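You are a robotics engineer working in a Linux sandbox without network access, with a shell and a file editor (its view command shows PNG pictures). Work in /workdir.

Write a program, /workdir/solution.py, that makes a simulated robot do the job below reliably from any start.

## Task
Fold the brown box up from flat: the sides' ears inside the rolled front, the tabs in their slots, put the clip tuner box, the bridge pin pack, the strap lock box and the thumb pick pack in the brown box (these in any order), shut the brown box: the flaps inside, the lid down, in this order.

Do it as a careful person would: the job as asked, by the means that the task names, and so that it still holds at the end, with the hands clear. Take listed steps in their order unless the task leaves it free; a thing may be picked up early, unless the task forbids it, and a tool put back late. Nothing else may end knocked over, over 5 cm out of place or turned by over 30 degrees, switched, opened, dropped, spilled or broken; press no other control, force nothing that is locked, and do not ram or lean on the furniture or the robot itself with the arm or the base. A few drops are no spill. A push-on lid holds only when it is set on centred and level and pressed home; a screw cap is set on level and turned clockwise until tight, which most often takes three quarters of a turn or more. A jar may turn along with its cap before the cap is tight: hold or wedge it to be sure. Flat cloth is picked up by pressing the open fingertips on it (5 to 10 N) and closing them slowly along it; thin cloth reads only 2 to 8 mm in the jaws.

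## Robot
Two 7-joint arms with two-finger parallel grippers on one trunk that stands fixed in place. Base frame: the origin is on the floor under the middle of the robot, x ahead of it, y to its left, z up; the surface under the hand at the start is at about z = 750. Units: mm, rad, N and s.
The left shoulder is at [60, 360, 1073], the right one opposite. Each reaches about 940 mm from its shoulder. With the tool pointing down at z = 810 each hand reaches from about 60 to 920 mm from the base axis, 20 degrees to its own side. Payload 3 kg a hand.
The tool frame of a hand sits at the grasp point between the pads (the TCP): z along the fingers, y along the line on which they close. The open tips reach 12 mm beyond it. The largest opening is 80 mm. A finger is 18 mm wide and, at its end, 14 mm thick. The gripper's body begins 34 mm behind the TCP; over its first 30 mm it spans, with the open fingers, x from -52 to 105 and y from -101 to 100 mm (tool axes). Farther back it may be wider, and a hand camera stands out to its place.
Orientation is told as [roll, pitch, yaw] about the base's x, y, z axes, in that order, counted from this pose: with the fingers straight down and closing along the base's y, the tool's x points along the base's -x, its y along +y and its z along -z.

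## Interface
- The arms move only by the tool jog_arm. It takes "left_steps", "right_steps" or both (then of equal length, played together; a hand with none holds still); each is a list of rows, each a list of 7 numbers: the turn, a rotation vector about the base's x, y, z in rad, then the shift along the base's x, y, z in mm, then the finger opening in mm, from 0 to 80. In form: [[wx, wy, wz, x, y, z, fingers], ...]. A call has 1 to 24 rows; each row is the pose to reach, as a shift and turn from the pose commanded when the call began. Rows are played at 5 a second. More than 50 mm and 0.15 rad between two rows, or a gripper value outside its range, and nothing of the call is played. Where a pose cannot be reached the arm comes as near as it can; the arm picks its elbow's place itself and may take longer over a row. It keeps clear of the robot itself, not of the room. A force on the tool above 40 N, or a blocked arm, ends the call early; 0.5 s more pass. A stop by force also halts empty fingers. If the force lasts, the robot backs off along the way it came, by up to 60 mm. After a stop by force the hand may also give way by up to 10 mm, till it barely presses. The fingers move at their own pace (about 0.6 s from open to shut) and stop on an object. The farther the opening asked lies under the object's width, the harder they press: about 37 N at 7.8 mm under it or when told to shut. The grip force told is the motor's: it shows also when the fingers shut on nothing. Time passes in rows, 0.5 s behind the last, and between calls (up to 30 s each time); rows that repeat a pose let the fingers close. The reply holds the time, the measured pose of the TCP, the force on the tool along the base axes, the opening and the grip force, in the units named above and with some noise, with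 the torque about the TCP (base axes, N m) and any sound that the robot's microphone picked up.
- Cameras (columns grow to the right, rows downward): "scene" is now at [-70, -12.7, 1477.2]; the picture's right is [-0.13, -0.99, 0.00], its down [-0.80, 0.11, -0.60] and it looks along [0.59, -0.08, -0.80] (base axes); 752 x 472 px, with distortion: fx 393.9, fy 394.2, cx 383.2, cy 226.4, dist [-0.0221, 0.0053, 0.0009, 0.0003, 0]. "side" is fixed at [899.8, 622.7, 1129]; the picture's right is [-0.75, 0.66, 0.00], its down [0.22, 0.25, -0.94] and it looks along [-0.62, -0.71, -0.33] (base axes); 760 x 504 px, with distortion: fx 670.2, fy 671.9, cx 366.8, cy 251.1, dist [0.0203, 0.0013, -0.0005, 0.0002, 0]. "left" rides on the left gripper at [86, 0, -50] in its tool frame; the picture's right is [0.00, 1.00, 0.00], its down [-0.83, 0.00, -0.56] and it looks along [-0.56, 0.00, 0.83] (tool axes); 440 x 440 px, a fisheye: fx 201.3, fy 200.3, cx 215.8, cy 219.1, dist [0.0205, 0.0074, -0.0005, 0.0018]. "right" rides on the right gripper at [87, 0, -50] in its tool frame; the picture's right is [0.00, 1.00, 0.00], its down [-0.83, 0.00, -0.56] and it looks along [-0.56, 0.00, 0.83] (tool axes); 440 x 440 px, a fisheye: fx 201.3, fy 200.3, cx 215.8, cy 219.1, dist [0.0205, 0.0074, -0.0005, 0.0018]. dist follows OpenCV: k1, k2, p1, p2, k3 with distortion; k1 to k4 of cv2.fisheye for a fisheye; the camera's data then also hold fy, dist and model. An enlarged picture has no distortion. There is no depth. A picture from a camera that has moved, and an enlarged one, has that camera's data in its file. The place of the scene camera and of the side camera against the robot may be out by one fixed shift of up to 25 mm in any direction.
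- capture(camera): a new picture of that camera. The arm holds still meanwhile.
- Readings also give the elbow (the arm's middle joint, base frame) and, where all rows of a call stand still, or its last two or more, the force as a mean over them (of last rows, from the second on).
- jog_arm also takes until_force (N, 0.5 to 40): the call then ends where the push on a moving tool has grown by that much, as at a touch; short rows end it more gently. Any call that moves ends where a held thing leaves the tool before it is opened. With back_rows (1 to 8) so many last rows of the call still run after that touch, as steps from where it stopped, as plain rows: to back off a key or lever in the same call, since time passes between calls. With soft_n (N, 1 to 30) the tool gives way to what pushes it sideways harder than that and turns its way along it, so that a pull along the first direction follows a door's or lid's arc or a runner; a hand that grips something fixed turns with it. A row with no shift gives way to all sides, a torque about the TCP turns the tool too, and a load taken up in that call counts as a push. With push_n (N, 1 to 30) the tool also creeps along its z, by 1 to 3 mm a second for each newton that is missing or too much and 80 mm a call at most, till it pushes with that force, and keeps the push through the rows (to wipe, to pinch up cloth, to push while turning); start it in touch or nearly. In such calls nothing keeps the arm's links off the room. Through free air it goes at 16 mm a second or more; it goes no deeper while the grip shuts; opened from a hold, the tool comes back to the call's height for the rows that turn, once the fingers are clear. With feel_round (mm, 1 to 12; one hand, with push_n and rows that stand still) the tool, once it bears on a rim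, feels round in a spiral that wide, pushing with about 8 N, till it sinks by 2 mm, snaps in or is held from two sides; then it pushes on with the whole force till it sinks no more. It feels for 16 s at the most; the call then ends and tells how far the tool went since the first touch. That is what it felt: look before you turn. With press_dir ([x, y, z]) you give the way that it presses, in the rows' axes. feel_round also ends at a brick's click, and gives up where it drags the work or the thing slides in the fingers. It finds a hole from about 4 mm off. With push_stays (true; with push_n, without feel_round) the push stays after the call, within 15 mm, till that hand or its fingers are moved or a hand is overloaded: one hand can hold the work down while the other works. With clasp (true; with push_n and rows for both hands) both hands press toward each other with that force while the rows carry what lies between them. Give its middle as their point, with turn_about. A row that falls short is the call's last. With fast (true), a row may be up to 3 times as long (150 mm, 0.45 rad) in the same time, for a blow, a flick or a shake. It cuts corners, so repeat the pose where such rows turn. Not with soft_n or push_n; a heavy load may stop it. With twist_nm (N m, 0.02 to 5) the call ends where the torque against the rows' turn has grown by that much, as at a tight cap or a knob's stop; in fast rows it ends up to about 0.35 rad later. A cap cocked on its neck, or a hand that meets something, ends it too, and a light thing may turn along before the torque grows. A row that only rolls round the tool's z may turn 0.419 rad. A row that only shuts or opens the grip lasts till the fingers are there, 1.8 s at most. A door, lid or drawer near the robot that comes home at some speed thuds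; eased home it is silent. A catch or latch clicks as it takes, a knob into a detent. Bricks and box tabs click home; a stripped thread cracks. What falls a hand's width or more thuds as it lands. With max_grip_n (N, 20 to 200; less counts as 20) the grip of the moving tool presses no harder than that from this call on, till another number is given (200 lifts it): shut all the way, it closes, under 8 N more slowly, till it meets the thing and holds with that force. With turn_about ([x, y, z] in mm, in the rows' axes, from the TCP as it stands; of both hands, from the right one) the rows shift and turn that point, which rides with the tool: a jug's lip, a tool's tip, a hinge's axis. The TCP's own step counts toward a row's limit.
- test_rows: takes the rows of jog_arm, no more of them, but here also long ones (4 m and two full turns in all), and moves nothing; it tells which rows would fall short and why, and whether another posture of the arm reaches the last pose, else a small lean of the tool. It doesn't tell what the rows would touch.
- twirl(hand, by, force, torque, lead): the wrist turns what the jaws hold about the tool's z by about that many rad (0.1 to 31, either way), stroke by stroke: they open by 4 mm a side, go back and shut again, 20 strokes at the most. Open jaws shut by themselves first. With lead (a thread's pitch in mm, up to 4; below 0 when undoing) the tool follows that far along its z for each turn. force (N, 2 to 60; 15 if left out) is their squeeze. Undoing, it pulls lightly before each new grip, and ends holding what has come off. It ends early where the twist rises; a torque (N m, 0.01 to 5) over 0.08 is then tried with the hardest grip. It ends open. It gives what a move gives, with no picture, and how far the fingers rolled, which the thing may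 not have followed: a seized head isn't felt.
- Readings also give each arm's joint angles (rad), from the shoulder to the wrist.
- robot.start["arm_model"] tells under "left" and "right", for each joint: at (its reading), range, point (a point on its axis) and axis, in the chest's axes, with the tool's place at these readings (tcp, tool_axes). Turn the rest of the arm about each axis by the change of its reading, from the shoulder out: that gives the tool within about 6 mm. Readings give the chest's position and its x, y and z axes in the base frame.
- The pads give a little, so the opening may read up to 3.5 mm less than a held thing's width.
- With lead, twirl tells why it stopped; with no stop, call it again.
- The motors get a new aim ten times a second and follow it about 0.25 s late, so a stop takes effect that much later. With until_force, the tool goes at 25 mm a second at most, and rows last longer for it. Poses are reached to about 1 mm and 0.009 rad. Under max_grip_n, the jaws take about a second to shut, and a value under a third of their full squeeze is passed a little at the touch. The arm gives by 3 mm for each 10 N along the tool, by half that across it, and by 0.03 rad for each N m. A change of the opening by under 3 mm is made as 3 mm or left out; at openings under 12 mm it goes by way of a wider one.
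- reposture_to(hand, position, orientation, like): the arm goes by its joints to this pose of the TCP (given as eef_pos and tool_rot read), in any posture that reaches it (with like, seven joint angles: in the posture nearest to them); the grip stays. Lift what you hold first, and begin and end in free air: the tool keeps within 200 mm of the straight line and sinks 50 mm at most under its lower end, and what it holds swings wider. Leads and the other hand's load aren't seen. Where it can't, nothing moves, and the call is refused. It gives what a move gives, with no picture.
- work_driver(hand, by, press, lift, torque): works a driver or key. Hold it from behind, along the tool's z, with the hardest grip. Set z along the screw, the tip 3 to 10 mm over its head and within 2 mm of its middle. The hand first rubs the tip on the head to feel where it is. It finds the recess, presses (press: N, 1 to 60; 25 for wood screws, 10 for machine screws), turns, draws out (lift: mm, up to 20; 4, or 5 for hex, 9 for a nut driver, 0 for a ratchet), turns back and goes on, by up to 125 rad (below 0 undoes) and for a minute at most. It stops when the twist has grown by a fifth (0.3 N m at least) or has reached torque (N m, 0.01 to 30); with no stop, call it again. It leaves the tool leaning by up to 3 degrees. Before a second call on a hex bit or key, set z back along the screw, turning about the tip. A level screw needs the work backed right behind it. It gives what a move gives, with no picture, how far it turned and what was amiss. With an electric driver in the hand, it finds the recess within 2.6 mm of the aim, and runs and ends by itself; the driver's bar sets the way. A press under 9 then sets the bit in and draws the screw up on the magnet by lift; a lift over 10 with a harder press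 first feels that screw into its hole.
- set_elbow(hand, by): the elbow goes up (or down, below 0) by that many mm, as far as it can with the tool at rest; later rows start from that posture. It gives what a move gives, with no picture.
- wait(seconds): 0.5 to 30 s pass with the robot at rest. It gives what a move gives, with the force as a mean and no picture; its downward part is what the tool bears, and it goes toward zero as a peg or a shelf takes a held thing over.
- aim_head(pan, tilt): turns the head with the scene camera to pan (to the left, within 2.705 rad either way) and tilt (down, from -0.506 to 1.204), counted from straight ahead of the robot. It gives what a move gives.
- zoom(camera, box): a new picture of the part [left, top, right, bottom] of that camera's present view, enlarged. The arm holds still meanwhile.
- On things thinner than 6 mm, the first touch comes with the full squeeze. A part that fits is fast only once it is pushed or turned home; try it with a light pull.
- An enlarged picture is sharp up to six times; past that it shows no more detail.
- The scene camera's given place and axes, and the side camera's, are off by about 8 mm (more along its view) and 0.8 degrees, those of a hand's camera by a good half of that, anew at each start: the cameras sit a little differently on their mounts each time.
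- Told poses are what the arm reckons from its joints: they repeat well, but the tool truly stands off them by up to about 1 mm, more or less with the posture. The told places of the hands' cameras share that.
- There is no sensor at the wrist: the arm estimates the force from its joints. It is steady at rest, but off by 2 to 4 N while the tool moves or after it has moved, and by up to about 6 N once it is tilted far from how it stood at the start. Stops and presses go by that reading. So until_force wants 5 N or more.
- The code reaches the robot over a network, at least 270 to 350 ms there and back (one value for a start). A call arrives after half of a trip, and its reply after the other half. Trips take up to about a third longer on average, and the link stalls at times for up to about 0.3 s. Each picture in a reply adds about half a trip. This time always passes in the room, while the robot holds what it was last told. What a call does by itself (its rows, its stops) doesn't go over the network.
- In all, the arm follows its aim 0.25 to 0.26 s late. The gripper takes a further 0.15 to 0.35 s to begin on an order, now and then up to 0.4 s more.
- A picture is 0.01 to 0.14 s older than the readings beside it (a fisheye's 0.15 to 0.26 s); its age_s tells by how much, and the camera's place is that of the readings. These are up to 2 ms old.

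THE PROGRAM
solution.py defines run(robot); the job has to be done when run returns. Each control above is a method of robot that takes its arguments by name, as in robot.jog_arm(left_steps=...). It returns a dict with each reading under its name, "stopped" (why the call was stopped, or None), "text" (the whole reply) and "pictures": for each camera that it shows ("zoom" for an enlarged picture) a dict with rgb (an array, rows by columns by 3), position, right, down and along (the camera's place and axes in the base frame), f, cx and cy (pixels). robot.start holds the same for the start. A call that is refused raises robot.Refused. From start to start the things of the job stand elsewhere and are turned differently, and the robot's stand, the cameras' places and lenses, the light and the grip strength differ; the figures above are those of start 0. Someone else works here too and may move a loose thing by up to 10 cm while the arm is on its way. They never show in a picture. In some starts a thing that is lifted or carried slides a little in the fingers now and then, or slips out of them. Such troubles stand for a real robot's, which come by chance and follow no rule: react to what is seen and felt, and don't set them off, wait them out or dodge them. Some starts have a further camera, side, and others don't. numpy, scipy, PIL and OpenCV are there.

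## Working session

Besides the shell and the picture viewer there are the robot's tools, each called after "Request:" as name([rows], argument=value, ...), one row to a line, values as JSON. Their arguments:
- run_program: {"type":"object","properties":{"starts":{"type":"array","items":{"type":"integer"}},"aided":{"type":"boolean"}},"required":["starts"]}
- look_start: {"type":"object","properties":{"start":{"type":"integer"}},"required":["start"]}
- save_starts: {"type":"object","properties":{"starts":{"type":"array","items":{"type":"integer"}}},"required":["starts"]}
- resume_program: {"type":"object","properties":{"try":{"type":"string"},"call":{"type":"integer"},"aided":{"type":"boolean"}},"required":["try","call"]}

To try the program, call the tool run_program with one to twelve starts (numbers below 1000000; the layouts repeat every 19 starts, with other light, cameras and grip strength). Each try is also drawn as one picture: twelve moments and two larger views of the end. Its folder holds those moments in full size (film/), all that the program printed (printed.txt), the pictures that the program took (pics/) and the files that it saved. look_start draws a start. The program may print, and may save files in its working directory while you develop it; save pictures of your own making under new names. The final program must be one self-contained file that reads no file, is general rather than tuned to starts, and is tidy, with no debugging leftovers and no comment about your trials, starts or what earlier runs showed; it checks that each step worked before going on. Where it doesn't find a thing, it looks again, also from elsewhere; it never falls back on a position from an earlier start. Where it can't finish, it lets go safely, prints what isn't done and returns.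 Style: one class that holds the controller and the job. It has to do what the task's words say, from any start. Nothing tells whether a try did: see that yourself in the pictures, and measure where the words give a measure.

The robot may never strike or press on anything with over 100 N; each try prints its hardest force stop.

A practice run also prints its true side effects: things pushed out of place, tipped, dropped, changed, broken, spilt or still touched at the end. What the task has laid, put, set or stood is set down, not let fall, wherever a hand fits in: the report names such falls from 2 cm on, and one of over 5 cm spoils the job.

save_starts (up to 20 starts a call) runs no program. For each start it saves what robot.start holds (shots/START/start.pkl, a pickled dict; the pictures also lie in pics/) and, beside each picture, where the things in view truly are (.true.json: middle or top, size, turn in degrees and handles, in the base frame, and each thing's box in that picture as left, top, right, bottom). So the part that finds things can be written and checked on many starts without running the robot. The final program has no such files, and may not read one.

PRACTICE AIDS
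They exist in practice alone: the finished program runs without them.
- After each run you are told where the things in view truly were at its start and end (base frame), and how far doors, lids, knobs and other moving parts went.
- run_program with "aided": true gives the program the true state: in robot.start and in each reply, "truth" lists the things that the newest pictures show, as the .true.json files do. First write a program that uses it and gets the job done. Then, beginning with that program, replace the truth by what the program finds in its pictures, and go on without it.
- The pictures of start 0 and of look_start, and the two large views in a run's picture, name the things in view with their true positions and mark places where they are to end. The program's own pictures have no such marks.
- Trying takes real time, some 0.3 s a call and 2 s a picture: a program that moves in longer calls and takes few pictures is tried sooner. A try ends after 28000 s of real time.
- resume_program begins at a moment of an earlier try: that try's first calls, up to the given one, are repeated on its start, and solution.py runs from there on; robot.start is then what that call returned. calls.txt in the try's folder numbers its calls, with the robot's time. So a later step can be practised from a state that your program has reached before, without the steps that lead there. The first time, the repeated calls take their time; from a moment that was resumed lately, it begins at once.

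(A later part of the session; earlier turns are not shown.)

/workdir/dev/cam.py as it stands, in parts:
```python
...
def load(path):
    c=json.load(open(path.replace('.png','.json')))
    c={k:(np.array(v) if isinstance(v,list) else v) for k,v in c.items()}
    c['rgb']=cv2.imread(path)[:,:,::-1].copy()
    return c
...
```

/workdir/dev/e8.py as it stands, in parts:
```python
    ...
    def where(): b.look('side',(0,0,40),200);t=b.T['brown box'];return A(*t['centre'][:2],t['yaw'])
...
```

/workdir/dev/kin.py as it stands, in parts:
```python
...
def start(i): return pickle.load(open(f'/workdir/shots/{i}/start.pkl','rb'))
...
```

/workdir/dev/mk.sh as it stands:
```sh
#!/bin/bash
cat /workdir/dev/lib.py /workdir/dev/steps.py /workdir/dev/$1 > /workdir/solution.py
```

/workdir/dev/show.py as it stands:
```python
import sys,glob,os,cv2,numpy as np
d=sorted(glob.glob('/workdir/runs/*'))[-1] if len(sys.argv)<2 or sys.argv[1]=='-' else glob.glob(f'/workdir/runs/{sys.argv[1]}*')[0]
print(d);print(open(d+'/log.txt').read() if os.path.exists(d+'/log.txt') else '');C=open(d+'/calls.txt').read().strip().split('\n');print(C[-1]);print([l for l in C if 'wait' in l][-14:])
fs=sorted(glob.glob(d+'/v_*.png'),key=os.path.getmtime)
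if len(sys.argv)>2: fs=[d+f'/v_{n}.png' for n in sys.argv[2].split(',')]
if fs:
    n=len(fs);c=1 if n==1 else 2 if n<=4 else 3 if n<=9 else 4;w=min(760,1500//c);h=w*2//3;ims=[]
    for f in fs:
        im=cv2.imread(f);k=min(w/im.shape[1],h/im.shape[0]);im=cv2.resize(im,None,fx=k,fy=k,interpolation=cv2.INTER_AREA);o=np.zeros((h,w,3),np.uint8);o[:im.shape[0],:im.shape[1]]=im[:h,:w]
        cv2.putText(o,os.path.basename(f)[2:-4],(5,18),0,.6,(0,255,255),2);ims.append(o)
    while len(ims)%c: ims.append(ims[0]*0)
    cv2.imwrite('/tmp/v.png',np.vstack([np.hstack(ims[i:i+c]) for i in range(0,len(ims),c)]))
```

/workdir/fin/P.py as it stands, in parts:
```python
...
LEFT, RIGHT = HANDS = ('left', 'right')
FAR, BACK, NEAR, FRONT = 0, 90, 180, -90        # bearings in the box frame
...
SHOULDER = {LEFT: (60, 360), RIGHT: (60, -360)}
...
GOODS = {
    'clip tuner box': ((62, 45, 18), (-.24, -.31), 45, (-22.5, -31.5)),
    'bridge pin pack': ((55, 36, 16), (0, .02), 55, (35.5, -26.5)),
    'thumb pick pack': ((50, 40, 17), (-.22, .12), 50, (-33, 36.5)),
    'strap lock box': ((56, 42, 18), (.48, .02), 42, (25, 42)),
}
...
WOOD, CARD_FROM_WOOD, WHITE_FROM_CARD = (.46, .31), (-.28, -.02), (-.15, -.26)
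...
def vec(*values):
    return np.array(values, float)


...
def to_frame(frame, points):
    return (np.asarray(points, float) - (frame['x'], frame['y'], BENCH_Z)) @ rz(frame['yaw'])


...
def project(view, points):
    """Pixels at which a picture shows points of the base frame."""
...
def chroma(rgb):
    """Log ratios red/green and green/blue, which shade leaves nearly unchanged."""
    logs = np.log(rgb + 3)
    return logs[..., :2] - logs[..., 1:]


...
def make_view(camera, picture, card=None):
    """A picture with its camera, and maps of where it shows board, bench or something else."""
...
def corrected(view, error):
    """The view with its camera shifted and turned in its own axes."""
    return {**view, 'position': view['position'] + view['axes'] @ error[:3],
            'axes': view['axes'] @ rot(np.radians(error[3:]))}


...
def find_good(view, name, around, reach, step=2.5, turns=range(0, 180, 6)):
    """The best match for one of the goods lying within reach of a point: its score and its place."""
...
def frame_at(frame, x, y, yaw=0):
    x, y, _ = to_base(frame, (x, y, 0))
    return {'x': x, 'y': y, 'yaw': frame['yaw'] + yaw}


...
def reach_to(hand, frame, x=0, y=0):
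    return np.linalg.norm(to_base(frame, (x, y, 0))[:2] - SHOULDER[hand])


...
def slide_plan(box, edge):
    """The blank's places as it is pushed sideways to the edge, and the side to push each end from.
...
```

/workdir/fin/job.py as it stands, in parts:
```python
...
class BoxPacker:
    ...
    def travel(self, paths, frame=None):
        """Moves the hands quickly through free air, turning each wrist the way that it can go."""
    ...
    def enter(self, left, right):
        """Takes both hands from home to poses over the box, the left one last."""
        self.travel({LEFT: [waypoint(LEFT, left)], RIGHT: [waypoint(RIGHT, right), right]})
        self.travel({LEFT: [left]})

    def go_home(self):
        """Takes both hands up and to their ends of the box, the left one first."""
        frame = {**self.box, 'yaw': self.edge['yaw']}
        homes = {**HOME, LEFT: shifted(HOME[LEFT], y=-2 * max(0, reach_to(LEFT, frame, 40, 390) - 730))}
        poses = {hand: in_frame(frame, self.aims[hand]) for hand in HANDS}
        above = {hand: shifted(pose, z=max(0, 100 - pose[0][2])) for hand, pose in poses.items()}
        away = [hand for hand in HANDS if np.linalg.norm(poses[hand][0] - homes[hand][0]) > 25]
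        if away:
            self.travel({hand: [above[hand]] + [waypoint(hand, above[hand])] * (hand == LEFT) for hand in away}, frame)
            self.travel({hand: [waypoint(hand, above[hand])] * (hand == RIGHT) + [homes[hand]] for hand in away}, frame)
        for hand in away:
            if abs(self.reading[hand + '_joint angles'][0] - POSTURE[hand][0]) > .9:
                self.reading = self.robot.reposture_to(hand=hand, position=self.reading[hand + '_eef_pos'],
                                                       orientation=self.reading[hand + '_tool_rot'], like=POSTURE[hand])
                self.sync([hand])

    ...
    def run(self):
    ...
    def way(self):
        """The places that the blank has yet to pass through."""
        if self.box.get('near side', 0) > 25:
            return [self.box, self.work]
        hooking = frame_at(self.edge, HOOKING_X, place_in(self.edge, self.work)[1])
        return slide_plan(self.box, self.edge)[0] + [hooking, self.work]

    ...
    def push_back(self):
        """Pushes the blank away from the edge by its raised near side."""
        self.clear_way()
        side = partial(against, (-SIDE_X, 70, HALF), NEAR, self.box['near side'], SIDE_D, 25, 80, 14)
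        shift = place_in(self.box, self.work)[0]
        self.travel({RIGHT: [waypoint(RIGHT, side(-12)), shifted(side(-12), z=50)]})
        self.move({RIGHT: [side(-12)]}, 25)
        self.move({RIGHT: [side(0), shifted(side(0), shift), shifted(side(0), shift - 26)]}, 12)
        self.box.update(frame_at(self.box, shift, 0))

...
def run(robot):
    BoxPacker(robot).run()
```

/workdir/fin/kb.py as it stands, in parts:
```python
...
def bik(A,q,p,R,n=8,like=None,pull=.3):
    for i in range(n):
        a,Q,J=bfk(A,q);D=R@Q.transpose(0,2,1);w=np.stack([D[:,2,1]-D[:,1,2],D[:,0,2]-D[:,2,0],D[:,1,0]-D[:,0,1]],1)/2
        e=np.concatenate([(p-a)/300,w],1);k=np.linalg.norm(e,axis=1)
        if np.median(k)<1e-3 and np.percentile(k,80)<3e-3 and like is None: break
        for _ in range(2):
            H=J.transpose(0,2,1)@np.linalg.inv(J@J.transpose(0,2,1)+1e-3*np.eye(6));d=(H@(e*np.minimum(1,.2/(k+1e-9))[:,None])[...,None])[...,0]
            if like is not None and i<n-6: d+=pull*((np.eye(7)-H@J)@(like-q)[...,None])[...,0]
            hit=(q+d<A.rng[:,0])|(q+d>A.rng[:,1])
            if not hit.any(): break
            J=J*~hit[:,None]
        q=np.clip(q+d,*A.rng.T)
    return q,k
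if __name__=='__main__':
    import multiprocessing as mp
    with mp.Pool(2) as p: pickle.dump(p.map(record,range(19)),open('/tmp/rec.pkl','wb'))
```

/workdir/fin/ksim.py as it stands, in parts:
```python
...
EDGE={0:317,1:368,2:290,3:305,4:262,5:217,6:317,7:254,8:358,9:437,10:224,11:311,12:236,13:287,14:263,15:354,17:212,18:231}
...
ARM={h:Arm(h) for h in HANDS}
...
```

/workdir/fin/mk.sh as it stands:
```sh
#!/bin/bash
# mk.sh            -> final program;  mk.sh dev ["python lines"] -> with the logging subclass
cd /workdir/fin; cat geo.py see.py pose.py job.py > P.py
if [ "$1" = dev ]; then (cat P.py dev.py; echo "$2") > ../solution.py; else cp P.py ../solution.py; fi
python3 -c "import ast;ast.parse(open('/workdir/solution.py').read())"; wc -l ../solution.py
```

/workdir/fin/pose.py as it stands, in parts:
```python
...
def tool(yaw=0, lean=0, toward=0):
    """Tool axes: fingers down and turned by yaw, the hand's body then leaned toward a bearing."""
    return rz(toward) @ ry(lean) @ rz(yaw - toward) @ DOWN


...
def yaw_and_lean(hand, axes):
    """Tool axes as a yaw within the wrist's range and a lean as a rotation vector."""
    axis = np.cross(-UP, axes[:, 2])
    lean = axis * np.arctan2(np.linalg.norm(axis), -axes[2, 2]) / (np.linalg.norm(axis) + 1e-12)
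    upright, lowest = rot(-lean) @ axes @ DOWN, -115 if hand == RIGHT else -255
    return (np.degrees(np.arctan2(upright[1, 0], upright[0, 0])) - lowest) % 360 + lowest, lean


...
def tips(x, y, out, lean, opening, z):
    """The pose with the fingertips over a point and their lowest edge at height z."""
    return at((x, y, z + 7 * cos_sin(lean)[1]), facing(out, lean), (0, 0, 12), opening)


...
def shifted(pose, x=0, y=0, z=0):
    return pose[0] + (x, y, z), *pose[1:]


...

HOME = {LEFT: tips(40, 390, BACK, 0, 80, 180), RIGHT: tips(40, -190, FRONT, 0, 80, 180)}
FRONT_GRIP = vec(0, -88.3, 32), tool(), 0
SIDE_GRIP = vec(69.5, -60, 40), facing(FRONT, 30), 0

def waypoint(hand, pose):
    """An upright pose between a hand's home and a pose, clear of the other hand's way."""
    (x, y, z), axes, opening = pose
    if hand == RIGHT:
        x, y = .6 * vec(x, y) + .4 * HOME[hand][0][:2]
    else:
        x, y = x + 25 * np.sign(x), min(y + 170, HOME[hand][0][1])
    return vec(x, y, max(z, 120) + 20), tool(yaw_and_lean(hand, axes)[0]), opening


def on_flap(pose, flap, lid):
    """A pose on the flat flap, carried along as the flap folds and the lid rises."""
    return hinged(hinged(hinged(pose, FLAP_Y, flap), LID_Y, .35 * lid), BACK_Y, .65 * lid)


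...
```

```bash
cd /workdir/fin; cat > kc.py <<'EOF'
from kb import *
np.set_printoptions(precision=2,suppress=True,linewidth=170)
D=pickle.load(open('/tmp/rec.pkl','rb'))
FAM={LEFT:[[-1.02,-.51,1.09,2.7,.64,.8,-2.04],[-.16,-.26,.17,2.73,.07,.67,-1.62],[.78,-.36,-.82,2.72,-.41,.72,-1.27],[1.03,-.51,-1.09,2.7,-.64,.8,-1.1],[1.21,-.74,-1.27,2.67,-.9,.97,-.92],[1.32,-1.05,-1.35,2.63,-1.12,1.22,-.77],[1.41,-1.39,-1.36,2.61,-1.3,1.52,-.68]],
 RIGHT:[[-.95,-.69,1.34,2.59,.87,.95,-1.85],[-.54,-.3,.92,2.65,.37,.71,-1.49],[.43,-.19,-.09,2.66,-.03,.67,-1.21],[1.37,-.36,-1.07,2.64,-.48,.74,-.88],[1.57,-.57,-1.28,2.61,-.74,.86,-.69],[1.7,-.85,-1.37,2.58,-1,1.07,-.51],[1.78,-1.18,-1.39,2.55,-1.21,1.35,-.39]]}
def other(q):
    q=np.array(q,float);q[0]-=np.pi*np.sign(q[0]);q[1]*=-1;q[2]-=np.pi*np.sign(q[2]);return q
for h in HANDS: FAM[h]=np.array(FAM[h]+[other(q) for q in FAM[h][3:]])
def sim(h,tag,fam,lay=range(19)):
    A=ARM[h];L=[D[n][tag] for n in lay if tag in D[n]];T=max(map(len,L));F=len(fam)
    P=np.array([[l[min(i,len(l)-1)][h][0] for l in L] for i in range(T)]).repeat(F,1);R=np.array([[l[min(i,len(l)-1)][h][1] for l in L] for i in range(T)]).repeat(F,1)
    like=np.tile(fam,(len(L),1));q,k=bik(A,like,P[0],R[0],30,like);Q=[q];E=[k]
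    for i in range(1,T):
        if np.abs(P[i]-P[i-1]).max()>1e-3 or np.abs(R[i]-R[i-1]).max()>1e-5: q,k=bik(A,q,P[i],R[i])
        Q.append(q);E.append(k)
    return np.array(Q).reshape(T,len(L),F,7),np.array(E).reshape(T,len(L),F)*300
def row(h,tag):
    Q,E=sim(h,tag,FAM[h]);A=ARM[h];M=np.minimum(Q-A.rng[:,0],A.rng[:,1]-Q);m=M.min((0,1));sing=Q[...,5].min((0,1))
    return Q,f'{tag[:16]:16s} '+' '.join(f"{m[f].min()*100:3.0f}j{m[f].argmin()+1}{'!' if E[...,f].max()>8 else ' '}{sing[f]*10:2.0f}|" for f in range(len(m)))
if __name__=='__main__':
    import multiprocessing as mp
    tags=[t for t in D[0] if t!='start'];out={}
    with mp.Pool(2) as p:
        for h in HANDS:
            print(h)
            for t,(Q,r) in zip(tags,p.starmap(row,[(h,t) for t in tags])): print(r);out[h,t]=Q.astype(np.float32)
    pickle.dump(out,open('/tmp/Q.pkl','wb'))
EOF
time OMP_NUM_THREADS=1 python3 kc.py
```

```text
left
park               0j2! 1|   0j4!-0|   1j4!-0|   0j2! 0|   0j2!-0|   0j2! 3|   0j2! 9|   0j4! 1|   0j3!-0|   0j4! 3|   0j4! 5|
bring blank to     0j2!-6|   0j2!-6|   0j2!-6|   0j2!-5|   0j1!-6|   0j2!-5|   0j2!-5|   0j1!-6|   0j2!-6|   0j2!-6|   0j2!-5|
near side44        1j7! 5|   1j4! 5|   1j4! 5|   0j2! 5|   0j2! 8|   0j2! 6|   0j2!13|   3j4! 5|   6j4  8|   8j4 11|   9j2 13|
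push blank bac     1j4! 8|   1j4! 7|   2j4! 7|   2j4! 7|   4j4! 8|   6j4!11|   9j4!14|   2j4! 7|   4j4! 8|   6j4!11|   9j4!14|
far side16         3j7! 5|  22j4  5|  25j4! 5|   0j2! 6|   0j2! 2|   0j1! 5|   0j2!11|  13j3! 6|  18j2  8|  13j2 11|   7j2 14|
far side50         0j3! 6|   0j4! 6|   5j4! 6|   0j2! 6|   0j2! 1|   0j2! 2|   0j2! 3|   5j4! 6|  10j4! 8|   5j4!11|   4j4!11|
far wing18         0j3! 4|  22j4  2|  16j7  4|   0j2! 6|   0j2! 8|   0j2!10|   0j2!10|  19j3! 6|  22j2  8|  16j2 11|   8j2 14|
near wing18        0j2!-6|   0j2!-6|   0j2!-6|   0j2!-6|   0j2!-6|   0j2!-6|   0j2!-6|   0j2!-6|   0j2!-6|   0j1!-6|   0j2!-6|
near wing and 88   0j3! 5|   9j4! 4|   0j4! 5|   0j2! 5|   0j2! 5|   0j2!10|   0j2! 8|   1j4! 5|   6j4! 8|   1j4!11|   1j4!14|
near side and 82   0j3! 5|  20j4! 5|  23j4! 5|   0j2! 3|   0j2!-0|   0j2! 4|   0j2! 0|   9j3! 6|  25j2! 8|  18j2!11|   6j4!11|
near front ear84   1j3! 1|   6j4  1|  12j4! 2|   0j1! 3|   0j1  7|   0j1 10|   1j1 13|  11j4! 3|  16j4  7|  18j4 10|  10j2 13|
front18           22j3! 0|  22j4! 1|  17j4! 1|   0j2! 0|   0j2! 0|   0j2! 5|   0j2! 1|  18j3! 0|  17j2! 1|   8j2! 5|   0j2! 9|
roll front in90   26j4  5|  21j4  1|  22j4  4|   0j2! 1|   0j2! 2|   0j2! 6|   0j2! 7|  16j3! 0|  23j2  2|  13j2  6|   2j2 10|
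near back ear 85   0j5!-6|   0j4!-5|   0j1!-4|   0j1!-4|   0j1!-3|   0j2! 4|   0j2! 6|   0j5!-6|   0j5!-6|   2j4! 4|   0j2! 9|
flap62             5j4! 1|   7j4  1|   6j4! 1|   0j1  1|   0j1  1|   0j1  1|   1j2  6|   7j4! 1|   8j4! 0|  12j4  1|   1j2  6|
pack               0j3!-1|   0j2!-1|   0j1!-1|   0j1!-1|   0j2!-0|   0j2! 5|   0j1! 6|   0j1!-1|   0j4! 0|   0j2! 6|   0j2!11|
raise lid12       12j4! 1|   6j4  1|  11j4! 1|   3j1!-0|   7j1!-0|   9j1  3|   7j2 10|   3j3!-0|   9j4!-0|  15j4  3|   7j2 10|
shut lid89        15j4! 0|  10j4  2|   0j1!-0|   0j1!-1|   0j1!-1|   0j2! 2|   0j2! 9|   8j4 -1|  10j4 -1|  16j2  2|   0j2  9|
right
park               0j2!-6|   0j1!-6|   0j2!-6|   0j1!-6|   0j2!-6|   0j1!-6|   0j1!-6|   0j1!-6|   0j1!-6|   0j1!-6|   0j1!-6|
bring blank to     0j5!-6|   0j5!-6|   0j1!-6|   0j1!-6|   0j1!-3|   0j1!-6|   0j2! 3|   0j1!-6|   0j2!-3|   0j2!-3|   0j2! 3|
near side44        0j2! 6|   0j1!-6|   0j1!-5|   0j2!-5|   0j1!-6|   0j2!-6|   0j1!-6|   0j2!-6|   0j2!-6|   0j2!-5|   0j2!-4|
push blank bac     0j2  6|   0j2!-6|   0j2!-4|   0j7!-5|   0j7!-4|   0j1!-4|   0j2!-5|   0j3!-5|   0j3!-4|   0j3!-5|   0j2!-2|
far side16         6j2  5|   0j1!-6|   0j7!-6|   0j7!-5|   0j7!-5|   0j1!-6|   0j2!-3|   0j3!-5|   0j3!-5|   0j3!-6|   0j7!-3|
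far side50         6j4  6|   0j3 -3|   0j4!-3|   2j4 -3|   0j1 -3|   0j1! 2|   0j1! 5|   2j4 -3|   4j4 -3|   0j7!-1|   0j7  3|
far wing18         2j2  5|   0j7!-5|   0j4!-4|   0j7!-5|   0j7!-5|   0j1!-5|   0j1!-3|   0j3!-5|   0j3!-6|   0j3!-5|   0j7!-3|
near wing18        6j4! 8|   0j2! 6|   0j4! 5|   0j2! 5|   0j2! 5|   0j2! 6|   0j2! 8|   2j4! 5|   0j4! 5|   6j4! 6|   0j2!10|
near wing and 88   6j4  7|   2j4  1|   0j7  1|   1j4  1|   0j2! 0|   0j1! 0|   0j1! 0|   1j3  1|   4j4  0|   0j4! 1|   0j7!-1|
near side and 82   3j4  4|   1j3!-4|   0j3!-6|   0j7!-6|   0j6!-6|   0j1!-6|   0j1!-3|   0j3!-5|   0j3!-6|   0j3!-6|   0j7!-3|
near front ear84   0j3! 0|   0j3!-6|   0j4!-5|   0j4!-6|   0j5!-6|   1j4! 3|   2j4! 4|   0j4!-6|   0j5!-5|   1j4! 3|   2j4! 4|
front18            2j4! 3|   2j4!-4|   0j4! 0|   2j4!-3|   1j1!-1|   2j4! 3|   3j4! 8|   0j1!-3|   3j4!-2|   2j4! 3|   3j4! 8|
roll front in90    0j5!-6|   0j5!-6|   0j2!-2|   0j2!-2|   0j2!-2|   0j2!-5|   0j2!-2|   0j2!-2|   0j2!-2|   0j2!-6|   0j2!-2|
near back ear 85   9j4! 8|   4j4! 2|   2j4! 1|   3j1! 1|   0j1! 2|   0j1! 3|   4j7! 4|   5j3! 1|   8j4! 2|  10j4! 3|   4j7! 4|
flap62             9j4! 8|   3j4!-1|   2j4!-5|   0j5!-6|   0j1!-2|   0j1!-6|   0j1!-1|   0j3! 1|   2j3!-2|   2j4!-6|   2j4!-5|
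pack               0j1!-6|   0j1!-6|   0j1!-6|   0j2!-6|   0j2!-6|   0j1!-1|   0j2!-6|   0j1!-3|   0j2!-3|   0j2!-6|   0j2!-6|
raise lid12        8j4! 5|   4j4 -1|   2j4! 1|   1j1!-5|   1j1!-5|   9j4  3|  11j2  7|   2j3!-5|   7j4!-5|   9j4  3|  11j2  7|
shut lid89         2j4! 2|   0j5!-6|   1j4!-1|   0j5!-6|   0j7!-5|   1j4  2|   2j4  7|   0j6!-6|   0j5!-5|   1j4  2|   2j4  7|
real	0m7.523s
user	0m12.090s
sys	0m0.740s
```

```bash
cd /workdir/fin; sed -i 's/if np.median(k)<1e-3 and np.percentile(k,80)<3e-3 and like is None: break/if k.max()<3e-3 and like is None: break/' kb.py
python3 - <<'EOF'
import re
s=open('kc.py').read()
a=s.index('def row');b=s.index("if __name__")
s=s[:a]+'''def row(h,tag):
    Q,E=sim(h,tag,FAM[h]);A=ARM[h];M=np.minimum(Q-A.rng[:,0],A.rng[:,1]-Q).min(0);lay=[n for n in range(19) if tag in D[n]]
    bad=(E.max(0)>4)|(M.min(2)<.03);sing=Q[...,5].min(0)<.1
    return Q,f'{tag[:16]:16s} '+' '.join(f"{bad[:,f].sum():2d}{'j'+str(np.bincount(M[bad[:,f],f].argmin(1)).argmax()+1) if bad[:,f].any() else '  '}{sing[:,f].sum():2d}|" for f in range(bad.shape[1]))+' none:'+str([n for n,b in zip(lay,(bad|sing).all(1)) if b])
'''+s[b:]
open('kc.py','w').write(s)
EOF
time OMP_NUM_THREADS=1 python3 kc.py
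```

```text
left
park              9j4 1| 10j4 6| 10j4 5| 10j4 3| 10j4 2|  8j4 0|  7j4 0| 10j4 2| 10j4 2|  8j4 0|  7j4 0| none:[2, 9, 10, 11, 14, 16, 17]
bring blank to   13j2 3| 13j4 5| 12j4 4| 13j2 5| 12j1 2| 12j2 2| 11j2 2| 13j4 6| 12j2 2| 12j2 2| 11j2 2| none:[0, 2, 6, 7, 9, 10, 13, 14, 16, 17, 18]
near side44       2j4 0|  2j4 0|  2j4 0| 12j1 0| 15j1 0|  8j1 0|  5j2 0|  0   0|  0   0|  0   0|  0   0| none:[]
push blank bac    2j4 0|  4j4 0|  1j4 0|  2j4 0|  0   0|  0   0|  0   0|  2j4 0|  0   0|  0   0|  0   0| none:[]
far side16        0   0|  0   0|  0   0| 12j1 0| 14j2 0| 12j2 1| 10j2 0|  0   0|  0   0|  0   0|  0   0| none:[]
far side50        1j3 0|  1j4 0|  1j4 0| 13j2 0| 14j2 0| 11j2 0| 10j2 0|  2j4 0|  1j4 0|  1j4 0|  1j4 0| none:[16]
far wing18        1j3 0|  0   0|  0   0|  1j2 0|  1j2 0|  1j2 0|  1j2 0|  0   0|  0   0|  0   0|  0   0| none:[]
near wing18      11j2 1| 14j4 2| 15j4 7| 14j4 8| 12j2 7| 15j2 1|  8j2 1| 17j4 8| 15j4 7| 13j2 1|  8j2 1| none:[2, 5, 6, 7, 10, 12, 17, 18]
near wing and 88  1j3 0|  1j7 0|  1j7 0|  2j1 0|  1j2 0|  1j2 0|  1j2 0|  1j7 0|  1j7 0|  1j7 0|  1j4 0| none:[16]
near side and 82  1j3 0|  1j4 0|  1j4 0| 14j1 0| 14j2 0| 13j2 2| 10j2 0|  1j4 0|  1j4 0|  1j2 0|  1j4 0| none:[16]
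near front ear84  1j7 0|  0   1|  0   0| 11j1 0|  7j1 0|  2j1 0|  1j1 0|  0   0|  0   0|  0   0|  0   0| none:[]
front18           0   2|  0   0|  1j4 1|  6j1 5|  7j1 1|  7j1 0|  7j1 0|  0   5|  0   3|  0   0|  2j2 0| none:[]
roll front in90   0   0|  0   0|  0   0|  6j1 1| 12j1 0|  3j1 0|  2j1 0|  0   2|  0   0|  0   0|  1j2 0| none:[]
near back ear 85  3j3 2|  2j417|  2j1 2| 14j113| 15j113|  4j4 0|  4j2 0|  2j413|  3j516|  2j4 0|  4j2 0| none:[5, 17]
flap62            0   0|  0   0|  0   0| 12j1 2| 12j1 2|  8j1 0|  7j2 0|  0   4|  0   7|  0   1|  7j2 0| none:[]
pack              5j4 3|  8j411|  8j4 8| 13j1 7| 19j1 2| 17j2 0| 17j2 0| 11j3 7|  6j4 2|  3j4 0|  8j2 0| none:[5, 16, 17]
raise lid12       0   0|  0   0|  0   0|  1j1 9|  0   8|  0   0|  0   0|  2j3 9|  0   8|  0   0|  0   0| none:[]
shut lid89        0   2|  0   0|  2j1 3| 17j117| 18j117|  7j1 0| 11j2 0|  0  17|  0  17|  0   0| 11j2 0| none:[]
right
park              7j4 3|  7j4 7|  7j410|  8j4 5|  7j4 4|  7j4 2|  7j4 2|  7j1 5|  7j4 4|  7j4 2|  7j4 2| none:[7, 10, 12, 14, 16, 17, 18]
bring blank to    7j4 2|  9j4 4|  9j4 5|  9j4 1| 10j4 2|  8j4 1|  7j4 1| 11j4 2|  9j4 1|  8j4 1|  7j4 0| none:[2, 10, 11, 12, 14, 16, 18]
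near side44       3j4 0|  8j4 8| 10j414| 15j717| 16j715| 15j115| 16j711| 16j317| 18j716| 14j715| 16j711| none:[14, 16, 18]
push blank bac    1j2 0|  4j1 5|  8j714|  9j715|  8j715| 12j713| 11j710| 14j715| 10j715| 14j715|  8j710| none:[16]
far side16        0   0|  7j314|  9j717| 11j717|  9j717| 13j713| 15j711| 12j717|  8j718| 10j716| 13j713| none:[]
far side50        0   0|  4j3 9|  8j710|  1j415|  6j1 9| 16j1 0|  7j1 0|  1j415|  0   9| 11j7 2|  6j7 0| none:[]
far wing18        1j2 0|  4j315|  8j716|  9j716|  9j716| 13j112| 14j710| 11j716|  9j717| 11j715| 11j712| none:[]
near wing18       1j4 0|  1j4 0|  1j4 0|  4j4 0| 19j1 0| 15j1 0|  9j2 0|  2j3 0|  2j4 0|  1j2 0|  1j2 0| none:[]
near wing and 88  0   0|  1j4 0|  8j7 0|  1j4 3|  4j2 3| 17j2 1| 18j2 1|  4j3 3|  0   3| 13j7 1| 18j7 1| none:[]
near side and 82  0   0|  4j4 9| 12j717| 14j717| 12j716| 11j716| 13j7 4| 14j717| 12j316| 10j717| 13j7 7| none:[]
near front ear84  9j4 3| 11j417|  5j411| 13j413| 12j114|  3j4 1|  4j4 1| 12j413|  6j414|  3j4 1|  4j4 1| none:[0, 14, 18]
front18           1j4 0|  1j414|  1j4 1|  3j114|  3j1 8|  1j4 0|  1j4 0|  1j414|  1j4 8|  1j4 0|  1j4 0| none:[16]
roll front in90   2j3 4|  1j511|  1j4 1| 18j114| 15j114|  4j1 3|  1j2 1|  1j315|  1j314|  1j3 3|  1j2 1| none:[16]
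near back ear 85  0   0|  0   0|  1j4 0|  0   0|  4j1 0|  1j1 0|  0   0|  0   0|  0   0|  0   0|  0   0| none:[]
flap62            0   0|  1j4 8|  1j413|  1j4 1| 10j110|  2j1 8|  1j1 1|  4j3 0|  1j310|  1j4 8|  1j4 1| none:[]
pack              4j4 2|  7j4 7|  8j412| 15j1 2| 18j1 1| 10j1 2|  5j2 1|  6j4 3|  7j4 1|  6j4 2|  4j2 1| none:[10, 12, 16]
raise lid12       0   0|  0   7|  1j4 1|  2j1 9|  1j1 4|  0   0|  0   0|  1j3 9|  0   4|  0   0|  0   0| none:[]
shut lid89        1j4 0|  1j1 9|  1j4 1|  4j1 9|  2j1 4|  1j4 0|  1j4 0|  2j3 9|  1j5 4|  1j4 0|  1j4 0| none:[16]
real	0m14.668s
user	0m24.151s
sys	0m0.280s
```

```bash
cd /workdir/fin; python3 - <<'EOF'
import sys;sys.path.insert(0,'/workdir/fin')
from ksim import *
for n in range(19):
    S=pickle.load(open(f'/workdir/shots/{n}/start.pkl','rb'))
    T={t['name']:t for f in glob.glob(f'/workdir/shots/{n}/pics/*.true.json') for t in json.load(open(f))['things']};f=lambda t:dict(x=t['centre'][0],y=t['centre'][1],yaw=t['yaw'])
    b=f(T['brown box']);e=dict(x=EDGE[n],y=b['y'],yaw=0) if n in EDGE else frame_at(dict(x=0,y=0,yaw=-44.5),278,398)
    fr,sd=slide_plan(b,e)
    d={h:[round(reach_to(h,F,sd[h]*(88 if h==RIGHT else 79),-168 if h==RIGHT else 336)) for F in (fr[0],fr[-1])] for h in HANDS}
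    G=[(round(T[g]['centre'][0]),round(T[g]['centre'][1]),round(min(np.hypot(T[g]['centre'][0]-60,T[g]['centre'][1]-SHOULDER[h][1]) for h in HANDS))) for g in GOODS]
    O=[(round(to_frame(e,t['centre'])[0]),round(t['centre'][1])) for k,t in T.items() if k not in GOODS and 'brown' not in k and 'centre' in t and t['centre'][2]>745 and t['centre'][2]<900]
    print(n,EDGE.get(n),'box(%.0f,%.0f,%.0f)'%(b['x'],b['y'],b['yaw']),'hookY %.0f'%fr[-1]['y'],'L',int(sd[LEFT]),d[LEFT],'R',int(sd[RIGHT]),d[RIGHT],G,'clutter',sorted(O)[:3])
EOF
```

```text
0 317 box(470,-182,3) hookY -184 L 1 [513, 476] R 1 [507, 437] [(413, -466, 369), (383, 216, 354), (511, 246, 465), (568, -462, 518)] clutter [(328, 120), (410, 130), (416, 136)]
1 368 box(479,-80,-3) hookY -80 L 1 [527, 490] R 1 [510, 501] [(502, -350, 442), (468, 353, 408), (622, 331, 563), (630, -351, 570)] clutter [(327, 220)]
2 290 box(486,-74,-16) hookY -59 L 1 [609, 410] R 1 [475, 431] [(390, -339, 331), (518, 341, 458), (374, 267, 327), (580, -267, 528)] clutter [(447, -252)]
3 305 box(463,-100,7) hookY -104 L 1 [456, 435] R 1 [521, 434] [(407, -337, 348), (366, 343, 306), (468, 337, 409), (547, -382, 487)] clutter [(340, 220), (432, -302)]
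4 262 box(405,-122,-8) hookY -118 L 1 [497, 399] R 1 [413, 389] [(350, -391, 292), (314, 287, 264), (420, 306, 364), (472, -397, 414)] clutter [(333, 170), (418, 20)]
5 217 box(330,4,-17) hookY 7 L 1 [448, 328] R 1 [353, 391] [(317, -297, 265), (290, 462, 252), (458, 434, 405), (409, -273, 360)] clutter [(318, 40), (328, 320), (395, 80)]
6 317 box(448,-22,26) hookY -31 L -1 [205, 276] R 1 [586, 466] [(370, -266, 324), (451, 413, 395), (565, 379, 505), (536, -332, 477)] clutter [(328, 270), (409, 281), (415, 286)]
7 254 box(380,-32,13) hookY -36 L -1 [187, 215] R 1 [480, 405] [(329, -283, 280), (331, 388, 272), (502, 308, 445), (520, -325, 461)] clutter [(341, 270), (423, 280), (426, 120)]
8 358 box(485,-165,6) hookY -167 L 1 [503, 506] R 1 [531, 479] [(469, -442, 417), (438, 317, 380), (619, 248, 570), (546, -430, 491)] clutter [(337, 170)]
9 437 box(602,-53,-11) hookY -46 L 1 [691, 552] R 1 [609, 576] [(561, -379, 501), (575, 362, 515), (694, 354, 634), (705, -387, 646)] clutter []
10 224 box(371,-71,18) hookY -80 L 1 [295, 351] R 1 [473, 362] [(270, -312, 215), (370, 397, 312), (420, 295, 366), (412, -322, 354)] clutter [(321, 270), (388, 30), (403, 280)]
11 311 box(483,-132,-11) hookY -124 L 1 [592, 447] R 1 [480, 436] [(414, -395, 356), (387, 321, 329), (489, 282, 436), (546, -351, 486)] clutter [(334, 220)]
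12 236 box(420,-62,22) hookY -80 L 1 [318, 362] R 1 [534, 373] [(366, -329, 308), (402, 389, 343), (488, 381, 429), (443, -328, 384)] clutter [(359, 270), (441, 280), (444, 120)]
13 287 box(484,-3,-16) hookY 12 L 1 [596, 398] R 1 [493, 455] [(422, -279, 371), (376, 395, 318), (379, 243, 340), (545, -337, 486)] clutter [(358, 270)]
14 263 box(407,-157,22) hookY -167 L -1 [278, 288] R 1 [498, 384] [(381, -415, 326), (408, 244, 367), (488, 210, 454), (508, -412, 451)] clutter [(332, 170), (399, -70), (413, 181)]
15 354 box(527,-47,13) hookY -56 L 1 [472, 472] R 1 [614, 493] [(432, -263, 384), (434, 388, 375), (574, 342, 514), (591, -343, 531)] clutter [(341, 270), (423, 280), (429, 286)]
16 None box(571,-3,-35) hookY 22 L 1 [780, 788] R 1 [515, 471] [(318, -154, 330), (843, 287, 786), (867, 168, 830), (451, -298, 396)] clutter [(410, -345)]
17 212 box(345,21,-21) hookY 29 L 1 [482, 323] R 1 [362, 399] [(332, -248, 294), (295, 448, 251), (387, 395, 329), (445, -291, 391)] clutter [(333, 320), (414, 331), (420, 336)]
18 231 box(390,-227,-6) hookY -223 L 1 [515, 422] R 1 [402, 352] [(344, -484, 310), (355, 253, 314), (509, 228, 468), (512, -483, 468)] clutter [(364, 120), (445, 131), (449, -30)]
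```

View /workdir/start0/pics/000_side.png

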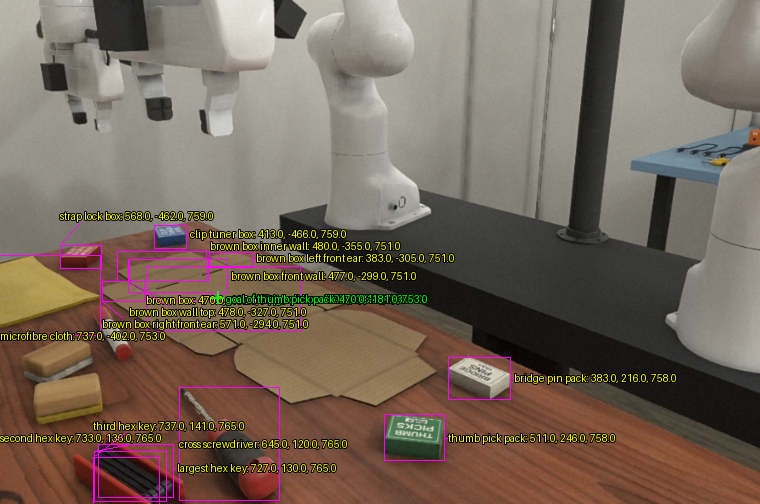

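```bash
cd /workdir/fin; python3 - <<'EOF'
s=open('pose.py').read()
a=s.index('def waypoint');b=s.index('def on_flap')
s=s[:a]+'''def roomy(hand, frame, pose):
    """The pose, moved away from the robot if the arm would be cramped there."""
    x, y, _ = to_frame(frame, (*SHOULDER[hand], 0)) - pose[0]
    return shifted(pose, max(0, x + np.sqrt(max(0, 340 ** 2 - y ** 2))))


def home(hand, frame):
    """The pose from which a hand looks at the box from its own end."""
    if hand == RIGHT:
        return roomy(hand, frame, tips(40, -190, FRONT, 0, 80, 180))
    return roomy(hand, frame, tips(40, 390 - 2 * max(0, reach_to(hand, frame, 40, 390) - 730), BACK, 0, 80, 180))


def waypoint(hand, frame, pose):
    """An upright pose between a hand's home and a pose, clear of the other hand's way."""
    (x, y, z), axes, opening = pose
    if hand == RIGHT:
        x, y = .6 * vec(x, y) + .4 * home(hand, frame)[0][:2]
    else:
        x, y = x + 25 * np.sign(x), min(y + 170, home(hand, frame)[0][1])
    return roomy(hand, frame, (vec(x, y, max(z, 120) + 20), tool(yaw_and_lean(hand, axes)[0]), opening))


'''+s[b:]
s=s.replace("HOME = {LEFT: tips(40, 390, BACK, 0, 80, 180), RIGHT: tips(40, -190, FRONT, 0, 80, 180)}\n","")
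open('pose.py','w').write(s)
s=open('job.py').read()
s=s.replace("self.travel({LEFT: [waypoint(LEFT, left)], RIGHT: [waypoint(RIGHT, right), right]})","self.travel({LEFT: [waypoint(LEFT, self.box, left)], RIGHT: [waypoint(RIGHT, self.box, right), right]})")
s=s.replace("        homes = {**HOME, LEFT: shifted(HOME[LEFT], y=-2 * max(0, reach_to(LEFT, frame, 40, 390) - 730))}\n","")
s=s.replace("homes[hand]","home(hand, frame)").replace("waypoint(hand, above[hand])","waypoint(hand, frame, above[hand])").replace("waypoint(RIGHT, side(-12))","waypoint(RIGHT, self.box, side(-12))")
open('job.py','w').write(s)
EOF
./mk.sh dev
cat > kd.py <<'EOF'
"""feasibility over the work place"""
import kb,kc
from kc import *
XS=[380,400,420,450];YS=[-170,-130,-90,-50,-10,30]
class At(Dry):
    def __init__(s,X,Y): super().__init__(0);s.XY=X,Y
    def survey(s):
        X,Y=s.XY;s.edge=dict(x=X-165,y=Y,yaw=0);s.box=frame_at(s.edge,92,0);s.work=frame_at(s.edge,165,0);s.goods={};s.go_home()
    def clear_way(s): pass
    def pack(s): pass
def rec(X,Y):
    ksim.Fake=Rec;j=At(X,Y);j.run();return j.robot.rec
def other(q):
    q=np.array(q,float);q[0]-=np.pi*np.sign(q[0]);q[1]*=-1;q[2]-=np.pi*np.sign(q[2]);return q
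F={LEFT:[other([1.21,-.74,-1.27,2.67,-.9,.97,-.92]),other([1.32,-1.05,-1.35,2.63,-1.12,1.22,-.77]),other([1.41,-1.39,-1.36,2.61,-1.3,1.52,-.68]),[-1.02,-.51,1.09,2.7,.64,.8,-2.04],other([-1.2,-.74,1.27,2.67,.9,.97,-2.22]),other([-1.32,-1.05,1.35,2.63,1.12,1.22,-2.36])],
RIGHT:[[-.95,-.69,1.34,2.59,.87,.95,-1.85],[-1.05,-1.01,1.39,2.56,1.1,1.2,-2],other([-.95,-.69,1.34,2.59,.87,.95,-1.85]),other([-1.05,-1.01,1.39,2.56,1.1,1.2,-2]),other([1.7,-.85,-1.37,2.58,-1,1.07,-.51]),other([1.78,-1.18,-1.39,2.55,-1.21,1.35,-.39])]}
def tab(h,tag):
    Q,E=sim(h,tag,np.array(F[h]),range(len(kc.D)));A=ARM[h];M=np.minimum(Q-A.rng[:,0],A.rng[:,1]-Q).min((0,3));E=E.max(0);S=Q[...,5].min(0)
    c=np.where(E>8,'#',np.where((E>2)|(M<.03),'x',np.where(S<.1,'s','.'))).reshape(len(XS),len(YS),-1)
    return f'{tag[:14]:14s} '+' | '.join(' '.join(''.join(c[i,:,f]) for i in range(len(XS))) for f in range(c.shape[2]))
if __name__=='__main__':
    import multiprocessing as mp
    with mp.Pool(2) as p: kc.D=p.starmap(rec,[(X,Y) for X in XS for Y in YS])
    with mp.Pool(2) as p:
        for h in HANDS:
            print(h);print('\n'.join(p.starmap(tab,[(h,t) for t in kc.D[0] if t!='start'])))
EOF
time OMP_NUM_THREADS=1 python3 kd.py
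```

```text
1377 ../solution.py
left
near side44    ...... ...... ...... ...... | ...... ...... ...... ...... | ...... ...... ...... ...... | ...... ...... ...... ...... | ...... ...... ...... ...... | ...... ...... ...... ......
push blank bac ...... ...... ...... ...... | ...... ...... ...... ...... | ...... ...... ...... ...... | ...... ...... ...... ...... | ...... ...... ...... ...... | ...... ...... ...... ......
far side16     ...... ...... ...... ...... | ...... ...... ...... ...... | ...... ...... ...... ...... | ...... ...... ...... ...... | ...... ...... ...... ...... | ...... ...... ...... ......
far side50     ...... ...... ...... ...... | ...... ...... ...... ...... | ...... ...... ...... ...... | ...... ...... ...... ...... | ...... ...... ...... ...... | .....x ...... ...... ......
far wing18     ...... ...... ...... ...... | ...... ...... ...... ...... | ...... ...... ...... ...... | ...... ...... ...... ..x... | ...... ...... ...... .....x | .....x ....xx ....xx .....x
near wing18    xxx.x# xxxsxx xxxxxx .xxxsx | ....x# ....xx ...... ...... | ....x# .....x ...... ...... | ....x# .....x ...... ...... | ....x# .....x ...... ...... | ....x# .....x ...... ......
near wing and  ...... ...... ...... ...... | ...... ...... ...... ...... | ...... ...... ...... ...... | ...... ...... ...... ...... | ....x. .....x ...... .....x | ..x.x. ..x... .....x ....xx
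near side and  ...... ...... ...... ...... | ...... ...... ...... ...... | ...... ...... ...... ...... | ...... ...... ...... ...... | ...... ...... ...... ...... | ...... ...... ...... ......
near front ear ...... ...... ...... ...... | ...... ...... ...... ...... | ...... ...... ...... ...... | ...... ....x. ...... ...... | ...... ...... ...... ...... | .....x .....x .....x .....x
front18        sss... sss... ...... ...... | ...... ...... ...... ...... | ...... ...... ...... .....x | .sss.. ..s#.. ...... ...... | ...... ...... ...... ...... | ...... ...... ...... ......
roll front in9 ...... ...... ...... ...... | ...... ...... ...... ...... | ...... ...... ...... ...... | ...... ...... ...... ...... | ...... ...... ...... ...... | ...... ...... ...... ......
near back ear  sssss# sssssx ssssss ss#### | ...... ...... ...... ...... | .....x ...... ...... ...... | ....s# ....xx .....s .....s | .....s ...... ...... ...... | .....x ...... ...... ......
flap62         ssss.. sss... ss.... s..... | sss... ss.... s..... ...... | ...... ...... ..xx.. .xxxx. | ...... ...... ...... ...... | ...... ...... ...... ...... | ...... ...... ...... ......
raise lid12    ssss.. ssss.. sss... ss.... | ...... ...... ...... ...... | ...... ...... ...... ...... | ...... ...... ...... ...... | ...... ...... ...... ...... | ...... ...... ...... ......
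shut lid89     ssssss ssssss ssssss ssssss | ...... ...... ...... ...... | xxxxxx xxxxx. .xxx.. ...... | ...... ...... ...... s..... | ...... ...... ...... ..x... | ...... ...... ...... ......
right
near side44    x..... x..... ...... ...... | x..... x..... ...... ...... | ###### ###### ###### #####x | ###### ###### ###### #####x | ###### ###### #####x #x###x | ##xxxx ###xxx ###xxx xxxxxx
push blank bac x..... ...... ...... ...... | x..xxx ...xxx ...x.. ...... | ###### #####x xxxxxx xs.... | ###### #####x #xxx.. xxx.x. | ###s.. ##xss. ##xss. xxxssx | #xsss. #xxxs. xxxsxx xxxss.
far side16     ...... ...... ...... ...... | .xxxxx .xxxxx ..xxxx ....xx | ##x.x. ##sx.. xxx... ...... | ##xx.x s#s.xx ssxxxx x...xx | #sxxsx xsxssx #xssxx xssxxx | xxxsss xxxss. xxsx#x .x####
far side50     ...... ...... ...... ...... | ...... ...... ...... ...... | ...... ...... ...... ...... | ...... ...... ...... ...... | ssxxxx sxxxx. xxxx.. ...... | .xxxxx ..xxxx ...... ......
far wing18     ...... ...... ...... ...... | x.xxxx xxxxxx xxxxxx .xxxxx | ##x.x. sxsx.. xxx... ...... | ##x..x sxs.xx xsxxxx xxxxxx | #xxssx xxsssx #xssxx sssxxx | xxxss. #xxss. xxs#xx .x####
near wing18    ...... ...... ...... ...... | ...... ...... ...... ...... | ...... ...... ...... ...... | ...... ...... ...... ...... | ...... ...... ...... ...... | ...... ...... ...... ......
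near wing and  ...... ...... ...... ...... | ...... ...... ...... ...... | ...... ...... ...... ...... | x..... ...... ...... ...... | s.x.xx s..xx. x.xxx. xxxx.. | #xxxxx #xxxxx xxxxxx #xxxx.
near side and  #..... x..... x..... ...... | #x.... x..... x..... ...... | ##xssx #ss.x. .xx... ...... | ##xs.. #xsss. s.sx.. ...... | #x#xss ##xxsx x#xssx #xssxx | #xxsss xxxsss xxxxxs .xxxxx
near front ear ##xs.. ##xs.. #xx... x..... | ##x... ##.... x..... ...... | ##xs.. ##xs.. #xx... x..... | ###... ##.... x..... ...... | ##x... ##.... x..... ...... | ##x... ##x... x..... ......
front18        s..... s..... ...... ...... | ...... ...... ...... ...... | s..... s..... ...... ...... | ...... ...... ...... ...... | ...... ...... ...... ...... | ...... ...... ...... ......
roll front in9 ..s... s.s... .#x... ...... | ...... ...... ...... ...... | ..s.x. sxx... .#.... ...... | ...... ...... ...... ...... | ....ss ....ss ...... ...... | ...... ...... ...... ......
near back ear  ...... ...... ...... ...... | ...... ...... ...... ...... | ...... ...... ...... ...... | ...... ...... ...... ...... | ...... ...... ...... ...... | ...... ...... ...... ......
flap62         ...... ...... ...... ...... | ...... ...... ...... ...... | ...... ...... ...... ...... | ...... ...... ...... ...... | ..ssss ..ssss ...sss ...... | ...... ...... ...... ......
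raise lid12    #..... ...... ...... ...... | ...... ...... ...... ...... | #..... ...... ...... ...... | ...... ...... ...... ...... | ...... ...... ...... ...... | ...... ...... ...... ......
shut lid89     #..... ...... ...... ...... | ...... ...... ...... ...... | #..... ...... ...... ...... | ...... ...... ...... ...... | ...... ...... ...... ...... | ...... ...... ...... ......
real	0m18.676s
user	0m33.699s
sys	0m1.171s
```

```bash
cd /workdir/fin; python3 show.py 61 1 6 -g 'spot|park' | cut -c1-200; python3 - <<'EOF'
import sys;sys.path.insert(0,'/workdir/fin')
from P import *
import pickle
ims=[]
for n in (1,6):
    L=pickle.load(open(f'/workdir/runs/061_start{n}/looks.pkl','rb'))
    for i in (0,2) if n==1 else (0,):
        l=L[i]
        for c,p in l['pics']:
            if c!='right': continue
            rgb=cv2.imdecode(p['rgb'],1);v=corrected(make_view(c,{**p,'rgb':rgb},l['card'][c]),l['errors'][c])
            t=l['T']['clip tuner box'];print(n,i,t['centre'],t['yaw'],find_good(v,'clip tuner box',v['position'],300))
            u=project(v,vec(*t['centre'])+(0,0,9)).round().astype(int);m=v['rgb'][u[1]-6:u[1]+7,u[0]-6:u[0]+7].mean((0,1));print(m,chroma(m)-v['colour']-WHITE_FROM_CARD)
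            ims.append(np.vstack([rgb[:,:,::-1],(np.dstack([v['other'],v['card'],v['wood']])*255).astype(np.uint8)]))
cv2.imwrite('/tmp/v.png',np.hstack(ims))
EOF
```

```text
== 061_start1
  park ctb at(-31,-287,3)
  spot ctb True 130 0.88 at(36,-269,124) err(-0.5,0.5,-0.5) 
  spot ctb False 300 0.31 None None 
  spot ctb False 300 0.35 None None 
  spot ctb False 300 0.38 None None 
  spot ctb False 300 0.38 None None 
  spot ctb False 300 0.37 None None 
  spot ctb False 300 0.35 None None 
  spot ctb False 300 0.36 None None 
  spot ctb False 300 0.36 None None 
  spot ctb False 300 0.37 None None 
  spot ctb False 300 0.36 None None 
  spot ctb False 300 0.42 None None 
== 061_start6
  park ctb at(-134,-269,-25)
  spot ctb True 130 0.82 at(-175,-184,70) err(-0.3,2.8,-1.0) 
  spot ctb False 300 0.47 None None 
1 0 [436.0, -364.0, 759.0] -180.0 (0.30747440458650455, {'x': np.float64(453.12961296286755), 'y': np.float64(-357.92936254681405), 'yaw': np.float64(115.5)})
[166.03432 185.42313 210.4369 ] [-0.10382566 -0.13514112]
1 2 [436.0, -364.0, 759.0] -180.0 (0.38302261312513264, {'x': np.float64(449.6240500902285), 'y': np.float64(-367.7885862270572), 'yaw': np.float64(99.0)})
[155.61507 172.23712 193.4159 ] [-0.09489737 -0.12458395]
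6 0 [440.0, -321.0, 759.0] -180.0 (0.47301626205444336, {'x': np.float64(450.5687948462403), 'y': np.float64(-325.2279843252259), 'yaw': np.float64(91.5)})
[159.93053 164.17041 170.97989] [-0.12015972 -0.1462233 ]
```

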